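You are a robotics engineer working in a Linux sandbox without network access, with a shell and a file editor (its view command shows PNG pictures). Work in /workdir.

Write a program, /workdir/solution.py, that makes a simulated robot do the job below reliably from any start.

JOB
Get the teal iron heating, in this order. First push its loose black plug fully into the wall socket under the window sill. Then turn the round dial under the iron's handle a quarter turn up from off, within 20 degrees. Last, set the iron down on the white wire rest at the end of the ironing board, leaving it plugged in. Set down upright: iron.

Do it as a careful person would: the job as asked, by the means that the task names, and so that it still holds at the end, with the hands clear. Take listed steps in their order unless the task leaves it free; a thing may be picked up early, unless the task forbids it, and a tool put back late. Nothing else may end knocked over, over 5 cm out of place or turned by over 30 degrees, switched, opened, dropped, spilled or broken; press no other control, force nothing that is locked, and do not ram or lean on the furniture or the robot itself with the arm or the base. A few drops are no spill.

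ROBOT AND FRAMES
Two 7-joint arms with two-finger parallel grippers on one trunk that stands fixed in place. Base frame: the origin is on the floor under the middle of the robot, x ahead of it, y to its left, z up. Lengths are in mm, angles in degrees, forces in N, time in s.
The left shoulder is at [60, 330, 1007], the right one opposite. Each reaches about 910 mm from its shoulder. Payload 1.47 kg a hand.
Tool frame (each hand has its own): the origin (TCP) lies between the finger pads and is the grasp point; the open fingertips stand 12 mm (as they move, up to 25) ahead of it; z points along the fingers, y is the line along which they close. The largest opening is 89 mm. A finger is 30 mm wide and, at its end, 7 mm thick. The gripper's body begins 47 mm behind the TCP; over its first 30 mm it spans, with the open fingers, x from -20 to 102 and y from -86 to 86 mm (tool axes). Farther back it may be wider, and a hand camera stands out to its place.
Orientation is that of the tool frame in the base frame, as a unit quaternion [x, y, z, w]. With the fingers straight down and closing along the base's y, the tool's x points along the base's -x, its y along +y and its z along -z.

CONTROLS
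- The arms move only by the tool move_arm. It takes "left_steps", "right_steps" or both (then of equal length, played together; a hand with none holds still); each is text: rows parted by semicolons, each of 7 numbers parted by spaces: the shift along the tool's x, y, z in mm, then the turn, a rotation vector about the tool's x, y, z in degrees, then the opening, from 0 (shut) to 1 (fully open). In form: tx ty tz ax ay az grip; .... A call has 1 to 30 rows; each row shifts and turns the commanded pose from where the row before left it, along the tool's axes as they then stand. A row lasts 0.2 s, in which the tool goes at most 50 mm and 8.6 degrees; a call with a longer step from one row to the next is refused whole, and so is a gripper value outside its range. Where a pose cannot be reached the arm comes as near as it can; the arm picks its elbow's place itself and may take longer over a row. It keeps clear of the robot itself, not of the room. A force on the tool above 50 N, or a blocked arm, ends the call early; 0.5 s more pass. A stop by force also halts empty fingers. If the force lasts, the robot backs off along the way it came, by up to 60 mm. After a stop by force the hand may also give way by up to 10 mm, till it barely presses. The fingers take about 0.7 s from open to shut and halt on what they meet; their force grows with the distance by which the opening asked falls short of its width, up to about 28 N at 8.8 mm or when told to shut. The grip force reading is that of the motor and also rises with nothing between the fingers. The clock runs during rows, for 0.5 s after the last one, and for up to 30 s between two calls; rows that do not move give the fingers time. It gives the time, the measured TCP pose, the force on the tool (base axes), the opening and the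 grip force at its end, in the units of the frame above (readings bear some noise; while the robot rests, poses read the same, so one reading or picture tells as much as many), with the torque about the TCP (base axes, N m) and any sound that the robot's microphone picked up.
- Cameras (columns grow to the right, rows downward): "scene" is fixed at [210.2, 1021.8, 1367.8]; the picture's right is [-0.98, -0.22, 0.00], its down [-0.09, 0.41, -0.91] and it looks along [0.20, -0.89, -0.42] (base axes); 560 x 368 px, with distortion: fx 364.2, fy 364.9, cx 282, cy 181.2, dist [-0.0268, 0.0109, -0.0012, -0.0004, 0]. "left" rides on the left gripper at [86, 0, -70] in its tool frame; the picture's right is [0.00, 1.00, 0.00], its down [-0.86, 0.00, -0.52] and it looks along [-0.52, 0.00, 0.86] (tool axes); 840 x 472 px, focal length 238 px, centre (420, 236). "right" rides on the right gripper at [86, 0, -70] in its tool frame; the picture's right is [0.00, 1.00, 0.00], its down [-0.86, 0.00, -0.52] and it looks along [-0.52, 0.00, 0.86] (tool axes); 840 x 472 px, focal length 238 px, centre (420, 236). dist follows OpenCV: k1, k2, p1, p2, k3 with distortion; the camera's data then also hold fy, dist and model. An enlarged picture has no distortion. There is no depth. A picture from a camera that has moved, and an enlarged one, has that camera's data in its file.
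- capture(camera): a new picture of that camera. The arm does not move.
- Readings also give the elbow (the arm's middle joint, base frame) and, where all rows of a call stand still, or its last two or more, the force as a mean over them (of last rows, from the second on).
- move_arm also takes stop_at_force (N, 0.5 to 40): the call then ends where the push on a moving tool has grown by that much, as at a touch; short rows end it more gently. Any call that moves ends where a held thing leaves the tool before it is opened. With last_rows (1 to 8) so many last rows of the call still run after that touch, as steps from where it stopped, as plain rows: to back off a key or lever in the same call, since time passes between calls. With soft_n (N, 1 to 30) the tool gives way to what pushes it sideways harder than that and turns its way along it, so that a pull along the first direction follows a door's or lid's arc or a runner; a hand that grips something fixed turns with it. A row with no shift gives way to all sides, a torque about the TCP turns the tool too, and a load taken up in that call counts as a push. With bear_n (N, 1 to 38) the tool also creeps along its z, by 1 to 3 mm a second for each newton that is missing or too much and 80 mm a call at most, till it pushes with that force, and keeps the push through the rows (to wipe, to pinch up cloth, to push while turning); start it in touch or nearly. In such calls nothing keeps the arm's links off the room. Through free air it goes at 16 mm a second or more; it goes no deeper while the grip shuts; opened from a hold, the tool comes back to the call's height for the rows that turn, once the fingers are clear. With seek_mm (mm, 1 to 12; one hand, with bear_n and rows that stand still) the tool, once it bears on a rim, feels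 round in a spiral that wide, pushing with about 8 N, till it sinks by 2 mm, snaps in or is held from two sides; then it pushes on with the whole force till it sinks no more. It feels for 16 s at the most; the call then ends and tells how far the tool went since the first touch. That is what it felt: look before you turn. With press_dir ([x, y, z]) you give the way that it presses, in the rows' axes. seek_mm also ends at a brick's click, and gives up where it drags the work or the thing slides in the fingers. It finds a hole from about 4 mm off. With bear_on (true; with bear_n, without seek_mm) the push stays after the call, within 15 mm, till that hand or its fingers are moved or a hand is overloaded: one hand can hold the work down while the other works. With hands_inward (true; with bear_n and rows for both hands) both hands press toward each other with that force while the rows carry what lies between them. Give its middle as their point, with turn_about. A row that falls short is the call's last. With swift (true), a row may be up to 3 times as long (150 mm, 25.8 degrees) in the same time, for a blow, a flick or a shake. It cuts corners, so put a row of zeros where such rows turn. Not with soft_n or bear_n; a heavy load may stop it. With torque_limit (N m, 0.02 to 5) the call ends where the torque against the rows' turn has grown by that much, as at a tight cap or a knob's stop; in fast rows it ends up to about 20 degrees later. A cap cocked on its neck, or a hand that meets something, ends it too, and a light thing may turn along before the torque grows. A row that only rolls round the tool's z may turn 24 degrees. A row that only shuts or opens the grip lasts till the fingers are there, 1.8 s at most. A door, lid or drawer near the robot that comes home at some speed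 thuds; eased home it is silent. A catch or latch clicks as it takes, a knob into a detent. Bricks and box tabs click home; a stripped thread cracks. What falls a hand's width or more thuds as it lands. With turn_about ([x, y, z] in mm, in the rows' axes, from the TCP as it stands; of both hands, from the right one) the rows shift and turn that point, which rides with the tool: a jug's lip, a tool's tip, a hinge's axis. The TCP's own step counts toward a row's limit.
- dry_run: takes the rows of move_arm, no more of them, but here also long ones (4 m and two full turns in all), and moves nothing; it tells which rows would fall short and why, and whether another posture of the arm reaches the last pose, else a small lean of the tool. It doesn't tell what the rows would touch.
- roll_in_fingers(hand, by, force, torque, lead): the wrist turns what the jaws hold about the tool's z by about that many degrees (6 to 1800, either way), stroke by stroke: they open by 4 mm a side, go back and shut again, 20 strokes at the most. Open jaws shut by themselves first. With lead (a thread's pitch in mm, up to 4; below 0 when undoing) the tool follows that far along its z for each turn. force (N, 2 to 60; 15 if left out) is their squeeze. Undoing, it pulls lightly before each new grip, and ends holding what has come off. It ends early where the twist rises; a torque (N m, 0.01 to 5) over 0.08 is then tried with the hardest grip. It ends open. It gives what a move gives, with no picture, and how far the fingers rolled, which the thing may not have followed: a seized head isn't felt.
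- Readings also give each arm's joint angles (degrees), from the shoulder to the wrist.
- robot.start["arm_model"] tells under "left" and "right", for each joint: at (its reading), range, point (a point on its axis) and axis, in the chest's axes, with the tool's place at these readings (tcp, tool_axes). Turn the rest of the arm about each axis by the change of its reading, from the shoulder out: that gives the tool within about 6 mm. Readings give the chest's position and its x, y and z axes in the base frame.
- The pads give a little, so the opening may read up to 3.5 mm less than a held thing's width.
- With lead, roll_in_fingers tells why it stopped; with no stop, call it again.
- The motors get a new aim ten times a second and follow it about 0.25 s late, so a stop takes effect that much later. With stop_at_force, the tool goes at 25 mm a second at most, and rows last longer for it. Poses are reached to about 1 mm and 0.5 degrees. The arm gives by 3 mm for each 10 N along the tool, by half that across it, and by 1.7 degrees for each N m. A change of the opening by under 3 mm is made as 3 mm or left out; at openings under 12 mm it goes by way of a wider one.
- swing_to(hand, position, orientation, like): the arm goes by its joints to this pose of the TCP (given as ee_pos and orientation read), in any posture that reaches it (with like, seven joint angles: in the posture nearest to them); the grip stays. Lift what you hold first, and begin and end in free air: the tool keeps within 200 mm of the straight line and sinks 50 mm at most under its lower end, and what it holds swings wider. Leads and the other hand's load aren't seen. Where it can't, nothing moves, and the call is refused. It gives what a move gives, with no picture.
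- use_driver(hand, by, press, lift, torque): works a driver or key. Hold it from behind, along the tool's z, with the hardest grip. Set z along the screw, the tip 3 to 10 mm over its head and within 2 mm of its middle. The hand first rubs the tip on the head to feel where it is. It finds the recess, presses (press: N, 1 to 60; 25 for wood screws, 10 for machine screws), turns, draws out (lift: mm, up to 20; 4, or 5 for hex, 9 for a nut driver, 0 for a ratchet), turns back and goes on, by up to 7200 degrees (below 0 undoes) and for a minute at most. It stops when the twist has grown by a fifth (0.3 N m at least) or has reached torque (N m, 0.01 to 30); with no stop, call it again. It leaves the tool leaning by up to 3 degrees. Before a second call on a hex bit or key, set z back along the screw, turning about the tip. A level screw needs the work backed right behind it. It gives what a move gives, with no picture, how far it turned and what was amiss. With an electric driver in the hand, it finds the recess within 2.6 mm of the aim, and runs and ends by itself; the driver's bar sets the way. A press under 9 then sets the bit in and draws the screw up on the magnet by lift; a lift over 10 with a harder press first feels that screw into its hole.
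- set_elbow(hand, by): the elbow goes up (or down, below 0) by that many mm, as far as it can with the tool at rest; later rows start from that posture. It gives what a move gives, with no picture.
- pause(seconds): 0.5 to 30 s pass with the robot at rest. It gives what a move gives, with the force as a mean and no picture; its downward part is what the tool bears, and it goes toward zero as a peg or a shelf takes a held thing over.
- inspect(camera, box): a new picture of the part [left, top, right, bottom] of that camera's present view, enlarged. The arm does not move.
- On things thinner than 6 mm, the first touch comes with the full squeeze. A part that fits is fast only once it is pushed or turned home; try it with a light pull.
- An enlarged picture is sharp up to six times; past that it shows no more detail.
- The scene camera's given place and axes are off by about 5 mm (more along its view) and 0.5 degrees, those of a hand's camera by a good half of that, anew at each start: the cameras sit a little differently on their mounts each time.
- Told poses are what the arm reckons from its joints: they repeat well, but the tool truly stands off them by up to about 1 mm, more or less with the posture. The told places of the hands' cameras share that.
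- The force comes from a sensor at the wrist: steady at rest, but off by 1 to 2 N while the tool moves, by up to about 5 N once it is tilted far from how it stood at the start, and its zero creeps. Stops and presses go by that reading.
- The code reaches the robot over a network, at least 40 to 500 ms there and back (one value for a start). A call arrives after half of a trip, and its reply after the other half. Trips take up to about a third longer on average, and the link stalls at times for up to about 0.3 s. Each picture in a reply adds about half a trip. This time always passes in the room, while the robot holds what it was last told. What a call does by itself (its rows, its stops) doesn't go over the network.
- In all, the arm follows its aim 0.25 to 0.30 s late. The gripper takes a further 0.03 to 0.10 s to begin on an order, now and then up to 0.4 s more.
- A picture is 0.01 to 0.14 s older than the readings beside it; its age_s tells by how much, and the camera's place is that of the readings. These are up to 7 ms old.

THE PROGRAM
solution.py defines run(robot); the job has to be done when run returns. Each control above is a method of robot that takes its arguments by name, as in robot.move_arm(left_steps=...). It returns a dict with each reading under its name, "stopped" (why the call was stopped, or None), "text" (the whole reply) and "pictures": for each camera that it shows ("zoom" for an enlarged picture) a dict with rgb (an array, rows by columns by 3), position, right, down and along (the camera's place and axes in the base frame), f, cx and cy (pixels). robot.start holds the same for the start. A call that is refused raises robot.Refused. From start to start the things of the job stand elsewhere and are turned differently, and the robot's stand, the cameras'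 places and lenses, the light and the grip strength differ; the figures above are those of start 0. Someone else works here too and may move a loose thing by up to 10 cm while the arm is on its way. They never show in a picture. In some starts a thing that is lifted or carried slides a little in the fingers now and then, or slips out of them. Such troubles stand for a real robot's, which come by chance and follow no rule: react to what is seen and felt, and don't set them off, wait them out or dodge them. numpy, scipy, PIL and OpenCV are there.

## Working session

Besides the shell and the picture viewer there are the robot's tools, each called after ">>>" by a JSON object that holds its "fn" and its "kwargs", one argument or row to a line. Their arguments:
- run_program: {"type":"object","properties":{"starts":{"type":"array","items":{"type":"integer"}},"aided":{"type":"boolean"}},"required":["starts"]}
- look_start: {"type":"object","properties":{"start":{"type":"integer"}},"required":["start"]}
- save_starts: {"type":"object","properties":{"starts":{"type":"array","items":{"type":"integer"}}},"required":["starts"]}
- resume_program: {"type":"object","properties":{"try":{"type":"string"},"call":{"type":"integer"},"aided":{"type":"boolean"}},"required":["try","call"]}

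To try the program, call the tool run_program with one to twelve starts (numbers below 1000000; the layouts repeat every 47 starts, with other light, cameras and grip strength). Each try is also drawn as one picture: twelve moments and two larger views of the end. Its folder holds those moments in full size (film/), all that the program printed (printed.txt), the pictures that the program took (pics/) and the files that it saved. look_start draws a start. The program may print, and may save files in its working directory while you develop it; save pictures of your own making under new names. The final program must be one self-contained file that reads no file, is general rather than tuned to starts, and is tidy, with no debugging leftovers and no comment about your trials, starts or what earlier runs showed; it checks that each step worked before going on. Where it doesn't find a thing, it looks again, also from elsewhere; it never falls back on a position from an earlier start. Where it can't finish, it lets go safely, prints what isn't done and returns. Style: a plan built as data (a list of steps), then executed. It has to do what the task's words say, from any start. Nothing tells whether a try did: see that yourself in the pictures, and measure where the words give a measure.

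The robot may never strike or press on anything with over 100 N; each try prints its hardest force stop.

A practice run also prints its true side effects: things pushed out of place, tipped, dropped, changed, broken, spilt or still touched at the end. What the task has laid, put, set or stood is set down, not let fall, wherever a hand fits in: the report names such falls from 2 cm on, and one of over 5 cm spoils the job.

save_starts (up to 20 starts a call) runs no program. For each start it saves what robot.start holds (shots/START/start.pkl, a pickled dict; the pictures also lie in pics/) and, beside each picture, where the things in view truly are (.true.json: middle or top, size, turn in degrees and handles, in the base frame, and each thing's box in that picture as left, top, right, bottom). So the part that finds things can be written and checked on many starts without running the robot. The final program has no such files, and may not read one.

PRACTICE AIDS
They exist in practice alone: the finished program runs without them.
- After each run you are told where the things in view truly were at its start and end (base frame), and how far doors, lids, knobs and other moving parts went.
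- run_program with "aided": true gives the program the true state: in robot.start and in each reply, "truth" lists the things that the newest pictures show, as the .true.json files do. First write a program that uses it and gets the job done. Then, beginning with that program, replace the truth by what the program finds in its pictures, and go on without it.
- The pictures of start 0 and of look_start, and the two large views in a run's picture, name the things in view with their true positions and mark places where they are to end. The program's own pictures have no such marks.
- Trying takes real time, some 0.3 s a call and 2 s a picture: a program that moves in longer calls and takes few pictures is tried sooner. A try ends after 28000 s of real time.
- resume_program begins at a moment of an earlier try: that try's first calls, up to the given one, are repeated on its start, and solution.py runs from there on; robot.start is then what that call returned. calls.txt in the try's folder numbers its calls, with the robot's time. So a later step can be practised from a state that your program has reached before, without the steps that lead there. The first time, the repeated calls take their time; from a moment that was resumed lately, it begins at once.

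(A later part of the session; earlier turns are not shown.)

```bash
cd /workdir; cat dev/src/70_job.py
```

```text
# ---------------------------------------------------------------- the job

INSERTION_PITCHES = (22, 16, 28)   # how far the tool leans down from the plug's pins as it plugs in
EITHER_SIDE = (1, -1)              # the plug goes in with its boot down or up
PLUG_GRASP_DEPTH = 20.5            # from the TCP to the plug's middle
PLUG_LYING_TILTS = (28, 70, -40)   # as it rests on its pins and boot; tipped farther; on its pins and free end
END_SLANTS = (45, 32, 15)          # for a plug that lies on its side; the first turns it over best
PLUG_HEIGHTS = (150, 260, 0)       # for a carried plug: where possible, its cord clears the board's edge
LINE_UP = 35.0                     # how far short of home the plug is lined up with the holes
FIRM_PUSH = 44.0                   # N
HANDLE_GRASP = np.array([10.0, 0, 129])
CARRY_HEIGHT = 18.0
HANDING_ON = (-20, -80, -140, 60)  # how far to the robot's left the iron may be set down between the hands
CORD_MARGINS = (110, 55, 0)        # between the reel and the swinging cord, the wider the better
TRAILS = (55, 30, 0)               # how far the carried iron's nose lags behind, the farther the better
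IRON_WEIGHT = 12.0                 # N
QUARTER_TURN, STROKE = 90.0, 23.0


def plug_hold(pitch, side):
    """The tool's pose in the plug's frame, with the fingers closing along the row of pins."""
    axes = turn(-pitch * X) @ axes_along(-Z, side * Y)
    return Pose(0 * X, axes).ahead(-PLUG_GRASP_DEPTH)


def end_holds(slant):
    """Holds that close on the plug's ends, beside the boot, slanting by so much from its side to its back."""
    turns = [turn((180 + side * (90 - slant)) * Y) @ turn(roll * Z) for side in (1, -1) for roll in (0, 180)]
    return [Pose(2 * Z, axes).ahead(-7 - fingertip(PLUG_LENGTH)) for axes in turns]


def rear_hold(hold):
    """The same hold, with the fingertips just behind the plug's middle."""
    return hold.shifted((2.5 - hold.of(fingertip(PLUG_WIDTH) * Z)[2]) * Z)


def camera_side(hold):
    """1 if the plug goes in with its boot down by this hold, -1 if with its boot up."""
    return 1 if hold.axes[1, 0] > 0 else -1


def hold_width(hold):
    return PLUG_WIDTH if abs(hold.axes[0, 1]) > 0.7 else PLUG_LENGTH


def seated_tool(socket, hold):
    """The tool's pose, camera uppermost, once the plug that it holds by `hold` is home."""
    poses = [socket @ SEATED @ Pose(0 * X, turn(roll * Z)) @ hold for roll in (0, 180)]
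    return max(poses, key=lambda pose: pose.axes[2, 0])


def pointing_down(pose):
    """This pose, tipped until the fingers point down."""
    return Pose(pose.place, facing_down(heading(pose.axes[:, 2])))


def is_firm(hold):
    """Whether this hold has enough of the plug's body between the pads, with the fingertips behind its front."""
    tip = hold.of(fingertip(PLUG_WIDTH) * Z)
    return -hold.axes[2, 2] > 0.7 and -9 < tip[2] < 5 and abs(tip[1]) < 15


def cord_under_fingers(cord, pose, opening):
    """How many points of the cord the fingers would press down or trap on their way along the tool to `pose`."""
    x, y, z = pose.local(cord).T
    return np.count_nonzero((abs(x) < 17) & (abs(abs(y) - opening / 2) < 9) & (z < fingertip(opening)))


def drawn_back(grasp, height):
    """The pose from which the tool comes down along its fingers to `grasp`, from about this height."""
    return grasp.ahead(grasp.place[2] - height)


def passes_reel(way, reel, cord_margin):
    """Whether the iron keeps clear of the reel on this way, and so does the cord that stands out from its nose."""
    poses = divided(way, 15, 6)
    cord = np.array([turn(-bend * Z) @ (-reach * X) for reach in (200, 260, 320) for bend in (0, 15, 30, 45)])
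    cord_gaps = [norm((pose.of(cord) - reel)[:, :2]).min() for pose in way[:1] + poses]
    return (min(iron_distance(pose, reel + 20 * Z) for pose in poses) > 28
            and min(cord_gaps) > min(cord_margin, cord_gaps[0] - 10))


def wrist_roll(arm, pose):
    """About how far the wrist stands from the middle of its range, where the camera is away from the shoulder."""
    return abs(wrap(heading(pose.axes[:, 0]) - heading(pose.place - arm.shoulder)))


def parking_place(arm):
    return arm.shoulder * [1, 1.3, 1] + [240, 0, 240]


def is_parked(arm):
    return norm(arm.pose.place - parking_place(arm)) < 20


class Job:
    def __init__(self, robot):
        readings = dict(robot.start)
        self.left, self.right = self.arms = [Arm(robot, side, readings) for side in ("left", "right")]
        self.room = Room()
        self.overviews = [arm.first_view for arm in self.arms]
        self.overviews_taken = 0
        self.looking_arm = None        # the arm that looked last
        self.misses = 0                # how often a thing was not seen in the present step
        self.lying = None              # how the plug lay before it was taken up
        self.cord_loop = None          # where the cord passes behind the reel, if it does
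        self.failed_grasps = []        # the tool's poses at which the plug was to be taken since it was last held
        self.failed_approach = None    # the last way of reaching round the plug, unless it gave a hold
        self.plug_hold = None          # the arm that holds the plug, and its tool's pose in the plug's frame
        self.iron_hold = None          # the same for the iron, and the force on the empty hand
        self.gap = None                # how far the plug stands out of the socket, if it is in it
        self.plug_pressed = False      # whether it has since snapped in, or been pressed on its back
        self.snaps_before = 0
        self.times_relaid = 0
        self.sides = None              # the ways round in which it may go in, once its cord has been seen
        self.side = 1                  # the way round in which it was last put in
        self.dial = None               # its angle, while the iron stands where that was seen
        self.times_shed = 0

    # ---- moving and looking

    def travel(self, arm, goal, heights=TRAVEL_HEIGHTS, **options):
        if self.room.travel(arm, [(goal, [], 0)], heights, **options) is None:
            raise Trouble(f"the {arm.side} hand finds no way")

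    def park(self, arm):
        if not is_parked(arm):
            arm.asked = FULL_OPENING
            choices = [(Pose(parking_place(arm), facing_down(way)), [], 0) for way in range(0, 360, 45)]
            for _ in range(3):
                if self.room.travel(arm, choices) is not None:
                    return
                self.room.draw_up(arm)
            raise Trouble(f"the {arm.side} hand finds no way up")

    def other(self, arm):
        return self.left if arm is self.right else self.right

    def use(self, arm):
        """Make room for this arm."""
        self.park(self.other(arm))

    def by_nearness(self, point):
        return sorted(self.arms, key=lambda arm: norm(point - arm.shoulder))

    def look(self, arm, target, radius, eyes, count, whole=False):
        """Pictures of what lies within `radius` of `target`, from the first `count` of `eyes` within reach.

        After a miss it begins farther down the list. The other hand looks if this one reaches too few of them.
        """
        around = target + np.vstack([circle(share * radius, count=12) for share in (0.15, 0.4, 0.7)])
        for arm in (arm, self.other(arm)):
            self.use(arm)
            self.looking_arm, views = arm, []
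            arm.asked = FULL_OPENING
            for eye in np.roll(eyes, -self.misses, 0):
                shares = [(pose, arm.would_see(pose, around)) for pose in camera_poses(eye, target)]
                choices = [(pose, [], 400 * (1 - share)) for pose, share in shares if share > 0.8]
                if self.room.travel(arm, choices) is not None:
                    views.append(arm.view() if whole else arm.view(target, radius))
                if len(views) == count:
                    return views
        raise Trouble("the hands find too few places to look from")

    def overview(self):
        """Wide pictures of the board from both hands, from other places each time."""
        views, self.overviews = self.overviews, None
        if views is None:
            self.overviews_taken += 1
            ahead, aside, up = ((330, 150, 1280), (420, 220, 1250), (270, 190, 1330))[self.overviews_taken % 3]
            for arm in sorted(self.arms, key=is_parked):
                arm.asked = FULL_OPENING
                side = np.sign(arm.shoulder[1])
                self.travel(arm, Pose(np.array([ahead, side * aside, up]), facing_down(180 + 15 * side)))
            views = [arm.view() for arm in self.arms]
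        return views

    # ---- finding the way about

    def knows_room(self):
        return self.room.socket is not None

    def survey(self):
        room = self.room
        if room.board is None:
            views = self.overview()
            iron = find_iron(views)
            board = iron and find_board(views, iron)
            if board is None:
                raise Unseen("the iron on its board was not seen")
            room.iron, room.board = find_iron(views, board.place[2]) or iron, board
            room.reel = find_reel(views, board)
            self.overviews = views
        for along in (80, 330, -250):
            target = room.board.of([500, along, 20])
            eyes = [room.board.of([130, along + aside, 250]) for aside in (150, -50, 50, -150)]
            views = self.look(self.by_nearness(eyes[0])[0], target, 100, eyes, 2, whole=True)
            for guess in socket_places(views, room.board):
                room.socket = fit_socket([self.looking_arm.view(guess.place, 70)], guess, 8)
                if room.socket:
                    return
        raise Unseen("no socket was seen")

    def iron_leaves_room(self):
        """Whether the iron stands clear of where the wrist and the forearm have to go for the socket."""
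        way = self.way_in(seated_tool(self.room.socket, plug_hold(min(INSERTION_PITCHES) - 2, 1)))
        centres, radii = hand_balls(PLUG_WIDTH)
        gaps = iron_distance(self.room.iron, np.array([pose.of(centres) for pose in way])) - radii
        return gaps.min() > 3 and any(self.insertion_holds(arm) for arm in self.arms)

    def shift_iron_aside(self):
        self.locate_iron()
        board, lifted = self.room.board, levelled(self.room.iron).shifted(CARRY_HEIGHT * Z)
        ways = [([lifted, lifted.shifted(board.axes @ [-0.3 * board.local(lifted.place)[0], -100, 0])], 0)]
        if not any(self.carry_iron(arm, ways) for arm in (self.right, self.left)):
            raise Trouble("the iron is out of reach")
        self.overviews = None

    # ---- the plug

    def plug_is_home(self):
        socket, self.gap = self.room.socket, None
        eyes = [socket.of([aside, 170, out]) for out, aside in ((210, -130), (230, 10), (260, -200), (300, -60))]
        views = self.look(self.plugging_arm(), socket.place, 60, eyes, 2)
        if socket_is_taken(views, socket):
            found = plug_gap(views, socket)
        else:
            socket = fit_socket(views, socket, 5)
            found = socket and (socket, None)
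        if found is None:
            raise Unseen("the socket does not show clearly")
        self.room.socket, self.gap = found
        return self.gap is not None and self.gap < (2.2 if self.plug_pressed else 0.3)

    def plug_in(self):
        """Get the plug home from wherever it is. One that stays partly out when pressed is drawn, to be turned over."""
        if self.gap is not None:
            return self.draw_plug() if self.plug_pressed else self.press_plug()
        plug, cord = self.locate_plug()
        self.sides = self.sides or ((-1,) if doubles_back(cord, plug) else EITHER_SIDE)
        arm = self.plugging_arm()
        if not self.pick_plug(arm, plug, cord, self.insertion_holds(arm)):
            crowded = iron_distance(self.room.iron, plug.place) < 70 and plug.place[1] > self.room.iron.place[1]
            return self.shift_iron_aside() if crowded else self.relay_plug(plug, cord)
        for _ in range(5):
            if not self.can_insert(*self.plug_hold):
                self.regrasp_plug()
            elif self.insert_plug():
                return
        raise Trouble("the plug keeps shifting in the fingers")

    def can_push_to(self, arm, pose, bend=LEAST_BEND - 2):
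        """Whether the arm reaches out to `pose` with its elbow bent, on top and clear of things."""
        angles, miss, joints = arm.linkage.reaching_out(pose)
        return miss < 1 and angles[3] > bend and self.room.forearm_clearance([joints])[0] > 0

    def pushing_room(self, arm, pose):
        """How far past `pose` the arm can push towards the wall."""
        depths = np.arange(21, -13, -1.5)
        return next((depth for depth in depths if self.can_push_to(arm, self.off_wall(pose, -depth))), -np.inf)

    def can_insert(self, arm, hold):
        """Whether the arm gets the pins well into the socket by this hold, under the sill and over the board."""
        seated = seated_tool(self.room.socket, hold)
        return (is_firm(hold) and seated.axes[2, 2] < -0.17 and self.pushing_room(arm, seated) > -9
                and self.room.clearance(self.way_in(seated), PLUG_WIDTH + 16).min() > -8)

    def way_in(self, seated):
        return divided([self.before_socket(seated), self.off_wall(seated, LINE_UP), seated], 20, 10)

    def insertion_holds(self, arm):
        """The holds by which this arm can insert the plug, each with its cost."""
        holds = []
        for pitch in INSERTION_PITCHES:
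            if self.can_insert(arm, plug_hold(pitch, 1)):
                room = self.pushing_room(arm, seated_tool(self.room.socket, plug_hold(pitch, 1)))
                cost = 3 * abs(pitch - INSERTION_PITCHES[0]) + 5 * max(14 - room, 0)
                holds += [(plug_hold(side * pitch, side), cost) for side in self.sides or EITHER_SIDE]
        return holds

    def plugging_arm(self):
        for arm in self.arms:
            if self.insertion_holds(arm):
                return arm
        raise Trouble("the socket is out of reach")

    def off_wall(self, pose, by):
        return pose.shifted(by * self.room.socket.axes[:, 2])

    def before_socket(self, pose):
        return self.off_wall(pose, 90).shifted(130 * Z)

    def tipping_pose(self, arm, pose):
        """Where the hand, turned as at `pose`, tips up and down: over the board, and well inside its shoulder."""
        place = self.room.board.of([90, self.room.board.local(pose.place)[1], 250])
        inward = -np.sign(arm.shoulder[1]) * Y
        return Pose(place + max(200 - (place - arm.shoulder) @ inward, 0) * inward, pose.axes)

    def face_socket(self, arm, pose):
        """Bring the hand before the socket, turned as at `pose`."""
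        tipped = self.tipping_pose(arm, pose)
        self.travel(arm, pointing_down(tipped), PLUG_HEIGHTS, stride=35)
        arm.swing_out(tipped)
        arm.go([self.before_socket(pose)], stride=30)
< truncated lines 305-521 >
...t_pins(arm, seated.shifted(higher * Z)):
                if self.pushing_room(arm, seated) < 8:
                    self.grip_farther_back(arm)
                self.push_home(arm, unloaded)
                self.release_plug(16)
                self.leave_socket(arm)
                return True
        self.sides = (-self.side,)
        raise Trouble("the pins did not find the holes")

    def line_up_plug(self, arm):
        """Bring the held plug before the holes by sight. Gives the tool's pose with the plug home, or None."""
        room = self.room
        seated = seated_tool(room.socket, self.plug_hold[1])
        for _ in range(4):
            arm.go([self.off_wall(seated, LINE_UP)], stride=25)
            view = self.see_held_plug(65, room.socket.place)
            room.socket = fit_socket([view], room.socket, 1.5) or room.socket
            if not self.can_insert(*self.plug_hold):
                return None
            aimed, seated = seated, seated_tool(room.socket, self.plug_hold[1])
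            if max(aimed.gap(seated)) < 1.2:
                break
        return seated

    def start_pins(self, arm, seated):
        """Feel the pins into the holes, as far as they go easily. False if they stay outside."""
        out = self.room.socket.axes[:, 2]
        arm.go([self.off_wall(seated, PIN_LENGTH + 5)], stride=10)
        arm.move([self.off_wall(seated, 9)], stop_at_force=6)
        if (arm.pose.place - seated.place) @ out > PIN_LENGTH - 6:
            arm.stay(3, bear_n=12, seek_mm=6, press_dir=(-out @ arm.pose.axes).tolist())
        depth = (arm.pose.place - seated.place) @ out
        if 4 < depth < PIN_LENGTH - 6:
            arm.move([self.off_wall(arm.aim, 3 - depth)], stop_at_force=16)
        return depth < PIN_LENGTH - 6

    def grip_farther_back(self, arm):
        """While the socket holds the plug, take it by its rear, so that the arm has more reach to push with."""
        hold = rear_hold(self.plug_hold[1])
        back = hold.place[2] - self.plug_hold[1].place[2]
        arm.lean(arm.pose)
        self.release_plug(8)
        arm.go([self.off_wall(arm.aim, back)])
        self.grip_plug(arm, hold)

    def push_home(self, arm, unloaded):
        """Push the plug on until it snaps in, easing the hand sideways so that the push stays straight."""
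        out = self.room.socket.axes[:, 2]
        for _ in range(18):
            force = arm.force - unloaded
            push = force @ out
            goal = arm.aimed.shifted(0.2 * (force - push * out) - np.clip(0.2 * (FIRM_PUSH + 3 - push), 0, 2) * out)
            if (arm.snaps_heard > self.snaps_before or push > FIRM_PUSH
                    or not self.can_push_to(arm, goal, LEAST_BEND - 7) or arm.lean(goal)):
                break
        self.plug_pressed |= arm.snaps_heard > self.snaps_before
        arm.lean(arm.pose)

    def reach_to_plug(self, hold, opening):
        """Bring the hand to `hold` on the plug in the socket, or to a touch. Gives the arm and its idle force."""
        arm, goal = self.plugging_arm(), self.off_wall(seated_tool(self.room.socket, hold), self.gap)
        self.use(arm)
        arm.asked = opening
        self.face_socket(arm, goal)
        arm.go([self.off_wall(goal, 20)], stride=25)
        unloaded = arm.force
        arm.move([goal], stop_at_force=8)
        return arm, unloaded

    def press_plug(self):
        """Push on the middle of the back of a plug that is partly in, with the upper edges of both fingertips."""
        axes = plug_hold(INSERTION_PITCHES[1], 1).axes
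        arm, unloaded = self.reach_to_plug(Pose(PLUG_FRONT * Z - axes @ [14, 0, fingertip(12)], axes), 12)
        self.snaps_before, self.plug_pressed = arm.snaps_heard, True
        self.push_home(arm, unloaded)
        self.leave_socket(arm)

    def draw_plug(self):
        """Pull the plug out and lay it down, to be put in the other way round, in which its cord hangs differently."""
        hold = plug_hold(self.side * INSERTION_PITCHES[0], self.side)
        arm, _ = self.reach_to_plug(hold, PLUG_WIDTH + 12)
        self.grip_plug(arm, hold)
        self.sides = (-self.side,)
        arm.go([self.off_wall(arm.aim, LINE_UP)], stop_at_force=35)
        self.see_held_plug()
        self.lay_plug()

    # ---- the iron

    def locate_iron(self):
        """Find the iron anew. Gives the pictures of it, which also show its dial."""
        room = self.room
        for _ in range(3):
            middle = room.iron.of([5, 0, 75])
            bearings = heading(room.iron.axes[:, 0]) + np.array([90, -90, 60, -60, 120, -120])
            views = self.look(self.by_nearness(middle)[0], middle, 170, ring(middle, bearings, 215, 190), 2)
            iron = find_iron(views)
            if iron is not None and max(iron.gap(room.iron)) < 25:
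                room.iron = iron
                return views
            room.iron = iron or find_iron(self.overview()) or room.iron
        raise Unseen("the iron was not seen standing on its sole")

    def reach_over_iron(self, arm, choices):
        """Bring the open fingers over the handle by the easiest of `choices`, each (grasp, poses to follow, cost).

        Gives that choice's number and the iron as it stands there, or None if none is within reach.
        """
        room = self.room
        self.use(arm)
        height = room.iron.place[2] + 172 + fingertip(arm.asked)
        chosen = room.travel(arm, [(drawn_back(grasp, height), [grasp, *then], cost) for grasp, then, cost in choices])
        if chosen is None:
            return None
        seen = fit_iron_from_above(arm.view(), room.iron)
        if seen is None:
            raise Trouble("the iron has moved")
        return chosen, seen

    def dial_is_set(self):
        views = self.locate_iron()
        self.dial = dial_angle(views, self.room.iron)
        if self.dial is None:
            raise Unseen("the dial's pointer was not seen")
        return abs(self.dial - QUARTER_TURN) < 10

    def turn_dial(self):
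        """Straddle the handle, pinch the dial's rim and turn it in strokes that stay clear of the handle."""
        room, width = self.room, 2 * DIAL_RADIUS
        holds = [Pose(DIAL + (fingertip(width) + 2) * Z, facing_down(way)) for way in (0, 180)]
        choices = [(room.iron @ hold, [room.iron @ hold @ Pose(0 * X, turn(roll * Z)) for roll in (-15, 15)], cost)
                   for hold, cost in zip(holds, (0, 60))]
        for arm in self.by_nearness(room.iron.place):
            arm.asked = width + 11
            reached = self.reach_over_iron(arm, choices)
            if reached:
                break
        else:
            raise Trouble("the dial is out of reach")
        grasp = reached[1] @ holds[reached[0]]
        above = drawn_back(grasp, arm.pose.place[2])
        arm.move([above, grasp.shifted(-9 * Z)], stop_at_force=4)
        touch = arm.pose.place[2] - grasp.place[2]
        if touch > 4:
            raise Trouble("the fingers met something above the dial")
        grasp = grasp.shifted((max(touch, -7) + 3) * Z)
        remaining = QUARTER_TURN - self.dial
        strokes = int(np.ceil(abs(remaining) / STROKE - 0.1))
        before, after = (grasp @ Pose(0 * X, turn(way * remaining / strokes / 2 * Z)) for way in (-1, 1))
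        for _ in range(strokes):
            arm.go([before], swing=6)
            arm.grip(width - 3.5)
            if arm.opening < width - 3:
                raise Trouble("the fingers missed the dial")
            arm.go([after], swing=4)
            arm.grip(width + 9)
        arm.go([grasp, above], stride=30)

    def iron_is_on_rest(self):
        iron = self.room.board.inverse() @ self.room.iron
        return (abs(iron.place - REST) < [30, 16, 8]).all() and abs(iron.axes[1, 0]) < 0.2 and tilt_of(iron) < 4

    def iron_is_resting(self):
        if self.dial is None or self.iron_is_on_rest():
            self.locate_iron()
        if self.iron_is_on_rest() and tilt_of(self.room.iron) > LEAST_LEAN:
            print("The iron leans a little on its rest; its cord may lie under it.")
            return self.times_shed >= 2
        return self.iron_is_on_rest()

    def carry_ways(self, goal, cord_margin, turned=1.0, trail=0):
        """Ways for the iron to `goal` (in the board's frame) that pass the reel, each with its cost.

        The nose is first swung towards the wall, by way of the side on which the cord runs to the socket.
        Until the last stretch it lags by `trail` more, so that the cord follows behind the iron.
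        """
        room = self.room
        start = levelled(room.board.inverse() @ room.iron)
        swing = -turned * ((heading(-start.axes[:, 0]) + 110) % 360 - 110) - trail
        ways = []
        for back, lane, lift in itertools.product((0, 70, 140), (60, 95, 0, -60, -95), (CARRY_HEIGHT, 50)):
            lifted = Pose(np.r_[start.place[:2], lift], start.axes)
            way = [lifted] + [Pose(lifted.place - back * Y, turn(share * swing * Z) @ start.axes)
                              for share in np.linspace(0, 1, int(abs(swing) / 25) + 2)]
            (_, begin, _), axes = way[-1]
            way += [Pose(np.r_[lane, y, lift], axes) for y in (begin + 150, goal[1] - 130) if begin < y < goal[1] - 100]
            way = [room.board @ pose for pose in way + [Pose(np.r_[goal[:2], lift], turn(trail * Z) @ axes)]]
            if room.reel is None or passes_reel(way, room.reel, cord_margin):
                cost = 5 * (lift - CARRY_HEIGHT) + abs(lane - 60) / 10 + back / 5 + 200 * (1 - turned) - 3 * trail
                ways.append((way, cost))
        return sorted(ways, key=lambda entry: entry[1])[:2]

    def locate_rest(self):
        """Find the rest and the reel anew."""
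        room = self.room
        rest = room.board.of(REST)
        eyes = ring(rest, heading(-room.board.axes[:, 1]) + np.array([0, -40, 40]), 130, 280)
        board = fit_rest(self.look(self.left, rest, 160, eyes, 1, whole=True), room.board)
        if board is None:
            raise Unseen("the rest was not seen")
        reel = find_reel(self.overview(), board)
        room.board, room.reel = board, room.reel if reel is None else reel

    def rest_iron(self):
        """Carry the iron to the rest or, where the left hand cannot do that in one go, part of the way."""
        room = self.room
        if self.iron_is_on_rest():
            return self.shed_cord()
        if room.board.local(room.iron.place)[1] < BOARD_END - 120:
            self.locate_rest()
        stops = [y for y in HANDING_ON if y > room.iron.place[1] + 30] + [room.iron.place[1]]
        for cord_margin in CORD_MARGINS:
            ways = [way for trail in TRAILS for way in self.carry_ways(REST, cord_margin, trail=trail)]
            if self.carry_iron(self.left, ways):
                return
            for arm, y in itertools.product((self.right, self.left), stops):
                goal = room.board.local([room.board.place[0] + 40, y, room.level])
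                ways = [way for turned in (1, 0.7, 0.4) for way in self.carry_ways(goal, cord_margin, turned)]
                if self.carry_iron(arm, ways):
                    return
        raise Trouble("the iron is out of reach")

    def shed_cord(self):
        """Take the iron's nose out past the rest's side, so that a loop of cord under it drops off, and back low."""
        self.times_shed += 1
        stages = (0, 37), (115, 37), (115, 14), (0, 14)
        way = [self.room.board @ Pose(REST + [out, 0, up], turn(180 * Z)) for out, up in stages]
        if not self.carry_iron(self.left, [(way, 0)]):
            raise Trouble("the iron is out of reach")

    def carry_iron(self, arm, ways):
        """Carry the iron along the easiest of `ways` and set it down. False if the arm can manage none."""
        room = self.room
        choices = [(Pose(HANDLE_GRASP, facing_down(camera)), way, cost) for camera in (0, 180) for way, cost in ways]
        arm.asked = 2 * HANDLE_RADIUS + 36
        reached = self.reach_over_iron(arm, [(room.iron @ hold, [pose @ hold for pose in way], cost)
                                             for hold, way, cost in choices])
        if reached is None:
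            return False
        hold, way, _ = choices[reached[0]]
        grasp = reached[1] @ hold
        arm.go([drawn_back(grasp, arm.pose.place[2]), grasp], stop_at_force=6)
        unloaded = arm.force
        arm.grip(0)
        if abs(arm.opening - 2 * HANDLE_RADIUS) > 4:
            raise Trouble("the fingers did not close on the handle")
        self.iron_hold, self.dial = (arm, hold, unloaded), None
        arm.go([grasp.shifted((way[0].place[2] - room.iron.place[2]) * Z)], stride=8)
        for pose in way[1:]:
            self.carry_on(pose)
        self.set_iron_down()
        return True

    def carry_on(self, pose):
        """Take the held iron to `pose`. After a jolt it goes on only if the iron still hangs freely."""
        arm, hold, unloaded = self.iron_hold
        for _ in range(5):
            if norm(arm.force - unloaded + IRON_WEIGHT * Z) > IRON_WEIGHT / 2:
                break
            if not arm.move([pose @ hold], stride=20, swing=5, stop_at_force=IRON_WEIGHT / 2):
                return
        raise Trouble("the iron does not hang freely in the fingers")

    def set_iron_down(self):
        """Lower the held iron until it bears no more on the fingers, and let it go."""
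        arm, hold, unloaded = self.iron_hold
        arm.move([arm.aim.shifted(-75 * Z)], stop_at_force=7)
        arm.stay(10, bear_n=float(np.clip(unloaded[2] - arm.force[2] + 3, 3, 20)))
        self.room.iron = arm.pose @ hold.inverse()
        arm.grip(2 * HANDLE_RADIUS + 30)
        self.iron_hold = None
        arm.go([arm.aim.shifted(90 * Z)], stride=25)

    # ---- ending

    def is_stuck(self):
        return sum(arm.times_blocked for arm in self.arms) > 2

    def hands_are_clear(self):
        return all(is_parked(arm) for arm in self.arms)

    def park_hands(self):
        for arm in self.arms:
            self.park(arm)

    def let_go(self):
        """Put down what is held and take the hands away from the things."""
        if self.iron_hold and self.iron_hold[0].opening > HANDLE_RADIUS:
            self.set_iron_down()
        for as_before in (True, False):
            if self.plug_hold and self.plug_hold[0].opening > PLUG_WIDTH - 10:
                with suppress(Trouble):
                    self.lay_plug(as_before)
        if self.iron_hold:
            self.room.iron = self.iron_hold[0].pose @ self.iron_hold[1].inverse()
        self.iron_hold = self.plug_hold = self.dial = None
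        for arm in self.arms:
            arm.tethered = False
            if self.room.clearance([arm.pose], arm.opening)[0] < 30:
                arm.grip(min(max(arm.opening + 10, 50), FULL_OPENING))
                retreats = ([arm.aim.ahead(-back)] for back in (100, 70, 45, 20))
                arm.move(next(filter(arm.reaches, retreats), []), stride=20)
```

```bash
cd /workdir; sed -n 300,525p dev/src/70_job.py
```

```text
        """Bring the hand before the socket, turned as at `pose`."""
        tipped = self.tipping_pose(arm, pose)
        self.travel(arm, pointing_down(tipped), PLUG_HEIGHTS, stride=35)
        arm.swing_out(tipped)
        arm.go([self.before_socket(pose)], stride=30)

    def leave_socket(self, arm):
        clear, tipped = self.off_wall(arm.aim, LINE_UP), self.tipping_pose(arm, arm.aim)
        if arm.angles[3] < LEAST_BEND - 6:
            arm.swing_out(clear)
        arm.go([clear, self.before_socket(arm.aim), tipped], stride=25)
        arm.swing_out(pointing_down(tipped))

    def locate_plug(self):
        """The plug's pose, and points of the cord next to it."""
        room, overviews = self.room, self.overview()
        self.cord_loop = None if room.reel is None else cord_behind_reel(overviews, room.board, room.reel)
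        for near in plug_places(overviews, room.board, room.loose_distance):
            arm = self.left if norm((near - self.left.shoulder)[:2]) < 690 else self.right
            bearings = heading(arm.shoulder - near) + np.array([70, 0, -70, 35, -35, 110, -110])
            views = self.look(arm, near, 55, ring(near, bearings, 190, 235), 3)
            plug, merit = fit_plug(views, near, room.level)
            if merit > 0.45:
                return plug, cord_by_plug(views, plug)
        raise Unseen("the plug was not seen")

    def usable_holds(self, plug, holds):
        """Those of `holds` that leave the hand clear of things and above the plug, the easiest first."""
        usable = []
        for hold, cost in holds:
            grasp = plug @ hold
            tilt = 180 - tilt_of(grasp)
            if tilt < 65 and self.room.clearance([grasp, grasp.ahead(-55)], hold_width(hold) + 12).min() > 0:
                usable.append((hold, cost + 2 * tilt))
        return sorted(usable, key=lambda entry: entry[1])

    def pick_plug(self, arm, plug, cord, holds):
        """Take up the plug by the easiest of `holds` that has not failed twice. False if the arm can manage none."""
        holds = [(hold, cost) for hold, cost in self.usable_holds(plug, holds)
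                 if sum(max(grasp.gap(plug @ hold)) < 20 for grasp in self.failed_grasps) < 2]
        if not holds:
            return False
        self.use(arm)
        arm.asked = hold_width(holds[0][0]) + 12
        chosen = self.room.travel(arm, [((plug @ hold).ahead(-55), [plug @ hold, (plug @ hold).shifted(80 * Z)], cost)
                                        for hold, cost in holds])
        if chosen is None:
            return False
        hold = holds[chosen][0]
        self.failed_grasps.append(plug @ hold)
        seen = fit_outline([arm.view(plug.place, 45)], trace_plug, plug, (4, 3, 2, 1.5, 1.2), (3, 3, 3, 3, 3, 3))
        if seen.marks.mean() < 0.35 or max(seen.pose.gap(plug)) > 7:
            raise Trouble("the plug has moved")
        self.lying = seen.pose
        self.reach_round_plug(arm, cord, hold)
        if hold_width(hold) == PLUG_WIDTH:
            self.follow_plug(arm, hold, [(hold, 0)])
        self.lift_plug(arm, hold)
        if self.cord_loop is not None:
            self.lift_cord_over_reel(arm)
        return True

    def reach_round_plug(self, arm, cord, hold):
        """Bring the fingers round the plug from above or, where the cord is in the way, from its free end."""
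        grasp, sideways = self.lying @ hold, unit(np.cross(Z, self.lying.axes[:, 0]))
        beyond = grasp.shifted(np.copysign(50, sideways @ self.lying.axes[:, 1]) * sideways)
        from_above = cord_under_fingers(cord, grasp, arm.asked) + 100 * (self.failed_approach == "from above")
        from_end = cord_under_fingers(cord, beyond, 0) + 100 * (self.failed_approach == "from its end") + 5
        if (from_end < from_above and hold_width(hold) == PLUG_WIDTH
                and self.room.clearance([beyond], arm.asked)[0] > 0 and arm.reaches([beyond.ahead(-40), beyond])):
            self.failed_approach, arm.asked = "from its end", 0
            arm.go([beyond.ahead(-40)], stride=12)
            arm.go([beyond], stop_at_force=8)
            arm.grip(PLUG_WIDTH + 10)
            arm.go([grasp], stop_at_force=8)
        else:
            self.failed_approach = "from above"
            arm.go([grasp.ahead(-35), grasp], stop_at_force=8)

    def follow_plug(self, arm, hold, holds):
        """With the open fingers round the plug as by `hold`, go to the best of `holds`, and after the plug if it tips.

        Gives the hold that they have come to.
        """
        for _ in range(4):
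            expected = arm.pose @ hold.inverse()
            view = arm.view(expected.of([0, -4, 0]), 48)
            self.lying = fit_held_plug(view, expected, (arm.opening - PLUG_WIDTH) / 2 - 1) or expected
            near = [other for other, _ in self.usable_holds(self.lying, holds) if other.gap(hold)[1] < 60]
            hold = next((other for other in near if arm.reaches([self.lying @ other])), hold)
            off = arm.pose.inverse() @ self.lying @ hold
            if not near or (abs(off.place) < [8, 8, 5]).all() and abs(turn_vector(off.axes)[1]) < 7:
                break
            arm.go([self.lying @ hold], swing=5, stop_at_force=8)
        return hold

    def grip_plug(self, arm, hold):
        arm.grip(0)
        if abs(arm.opening - hold_width(hold)) > 2.5:
            raise Trouble("the fingers did not close on the plug")
        self.plug_hold, arm.tethered = (arm, hold), True
        self.failed_grasps, self.failed_approach = [], None

    def release_plug(self, play):
        """Open the fingers to `play` more than the plug's width."""
        arm, hold = self.plug_hold
        arm.grip(hold_width(hold) + play)
        self.plug_hold, arm.tethered = None, False

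    def lift_plug(self, arm, hold):
        """Take the plug up, and away from the board's edge if it lies there. Held by its ends, it is kept low."""
        self.grip_plug(arm, hold)
        place = self.room.board.local(self.lying.place)
        inward = -np.copysign(np.clip(60 - board_margin(place), 0, 60), place[0]) * self.room.board.axes[:, 0]
        if hold_width(hold) == PLUG_WIDTH:
            arm.go([arm.aim.shifted(38 * Z), arm.aim.shifted(80 * Z + inward)], stride=25)
            self.see_held_plug()
        else:
            arm.go([arm.aim.shifted(15 * Z), arm.aim.shifted(35 * Z + inward)], stride=15)

    def lift_cord_over_reel(self, arm):
        """Peel the cord off the board where it runs round the reel, and bring it down on the iron's side."""
        room = self.room
        for foot in (self.cord_loop, room.reel - 200 * room.board.axes[:, 1]):
            choices = [(Pose(np.r_[foot[:2], room.level + height], facing_down(heading(arm.aim.axes[:, 0]) + roll)),
                        [], 2 * (420 - height)) for height in (420, 360) for roll in (0, -45, 45)]
            room.travel(arm, choices, heights=[0], stride=25)

    def see_held_plug(self, radius=48, beside=None):
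        """Measure how the plug sits in the fingers. Gives the picture, which also shows `beside`."""
        arm, hold = self.plug_hold
        if arm.opening < PLUG_WIDTH - 10:
            raise Trouble("the plug slipped out")
        expected = arm.pose @ hold.inverse()
        middle = expected.of([0, -4, 0])
        view = arm.view(middle if beside is None else (2 * middle + beside) / 3, radius)
        plug = fit_held_plug(view, expected, max(arm.opening - PLUG_WIDTH - 0.7, 0))
        if plug is None:
            raise Trouble("the plug does not show clearly in the fingers")
        self.plug_hold = arm, plug.inverse() @ arm.pose
        hide_plug(view, plug)
        return view

    def lying_poses(self, as_before):
        """Groups of poses in which to lay the plug, each with the holds by which it is to be taken next.

        First as it lay before, then pins down on free spots near by, and last on its side, to be turned over anew.
        """
        room, to_insert = self.room, self.insertion_holds(self.plugging_arm())
        if as_before and board_margin(room.board.local(self.lying.place)) > 25:
            yield [self.lying], to_insert
        spots = board_spots(room.board, 30, 80, 20)
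        spots = spots[room.loose_distance(spots) > 90]
        spots = sorted(spots, key=lambda spot: norm(spot - self.lying.place))[4 * max(self.times_relaid - 1, 0):]
        rests = [(turn(tilt * X), to_insert) for tilt in PLUG_LYING_TILTS]
        rests += [(turn(roll * Y), [(hold, 0) for hold in end_holds(END_SLANTS[0])]) for roll in (90, -90)]
        for (axes, next_holds), spot in itertools.product(rests, spots[:28:9]):
            poses = [Pose(spot, turn(yaw * Z) @ axes) for yaw in range(0, 360, 20)]
            yield [pose.shifted((room.level - plug_bottom(pose)) * Z) for pose in poses], next_holds

    def lower_plug(self, as_before=True):
        """Bring the held plug down on the board so that it can be taken up to be plugged in.

        It is turned as little as possible from how it lay before, since its cord would twist it back.
        """
        room, (arm, hold), plugging_arm = self.room, self.plug_hold, self.plugging_arm()
        if room.socket.local(arm.pose.place)[2] < 170:
            self.leave_socket(arm)
        for poses, next_holds in self.lying_poses(as_before):
            choices = []
            for laid in filter(lambda laid: self.usable_holds(laid, [(hold, 0)]), poses):
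                costs = [cost + more for next_hold, more in self.usable_holds(laid, next_holds)[:1]
                         for cost, _ in room.ways(plugging_arm, (laid @ next_hold).ahead(-55), [laid @ next_hold])]
                if costs:
                    tool, twist = laid @ hold, laid.gap(self.lying)[1]
                    choices.append((tool.shifted(35 * Z), [tool, tool.ahead(-50)], min(costs) + 3 * twist))
            if room.travel(arm, choices, PLUG_HEIGHTS if as_before else TRAVEL_HEIGHTS, stride=30) is not None:
                break
        else:
            below = (arm.aim @ hold.inverse()).place * [1, 1, 0] + (room.level + 30) * Z
            if board_margin(room.board.local(below)) < 0 or room.loose_distance(below) < 50:
                raise Trouble("no place to lay the plug")
        arm.stay(2)
        arm.move([arm.aim.shifted((room.level - plug_bottom(arm.aim @ hold.inverse()) - 4) * Z)], stop_at_force=6)

    def lay_plug(self, as_before=True):
        arm = self.plug_hold[0]
        self.lower_plug(as_before)
        self.release_plug(12)
        arm.go([arm.aim.ahead(-50)], stride=20)

    def relay_plug(self, plug, cord):
        """Take up a plug that lies awkwardly in any way, and lay it better; if again, elsewhere and for either hold."""
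        self.times_relaid += 1
        if self.times_relaid % 2 == 0:
            self.sides = EITHER_SIDE
        across = [plug_hold(pitch, side) for side in (1, -1) for pitch in range(-135, 136, 15)]
        kinds = [end_holds(-END_SLANTS[0])] if tilt_of(plug) > 135 else [across, *map(end_holds, END_SLANTS)]
        for holds, arm in itertools.product(kinds, self.arms):
            if self.pick_plug(arm, plug, cord, [(hold, wrist_roll(arm, plug @ hold)) for hold in holds]):
                return self.lay_plug(as_before=False)
        raise Trouble("the plug lies out of reach")

    def regrasp_plug(self):
        """Set the plug down, loosen the fingers round it and take it anew, as it is to be plugged in."""
        arm, hold = self.plug_hold
        self.lower_plug()
        self.release_plug(8)
        self.lift_plug(arm, self.follow_plug(arm, hold, self.insertion_holds(arm)))

    def insert_plug(self):
        """Push the held plug in and let go of it. False if it has shifted in the fingers."""
        arm, hold = self.plug_hold
        self.side = camera_side(hold)
        self.face_socket(arm, seated_tool(self.room.socket, hold))
        for higher in (0, 4, -4, 0):
            seated = self.line_up_plug(arm)
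            if seated is None:
                self.leave_socket(arm)
                return False
            unloaded, self.snaps_before, self.plug_pressed = arm.force, arm.snaps_heard, False
            if self.start_pins(arm, seated.shifted(higher * Z)):
                if self.pushing_room(arm, seated) < 8:
                    self.grip_farther_back(arm)
                self.push_home(arm, unloaded)
                self.release_plug(16)
```

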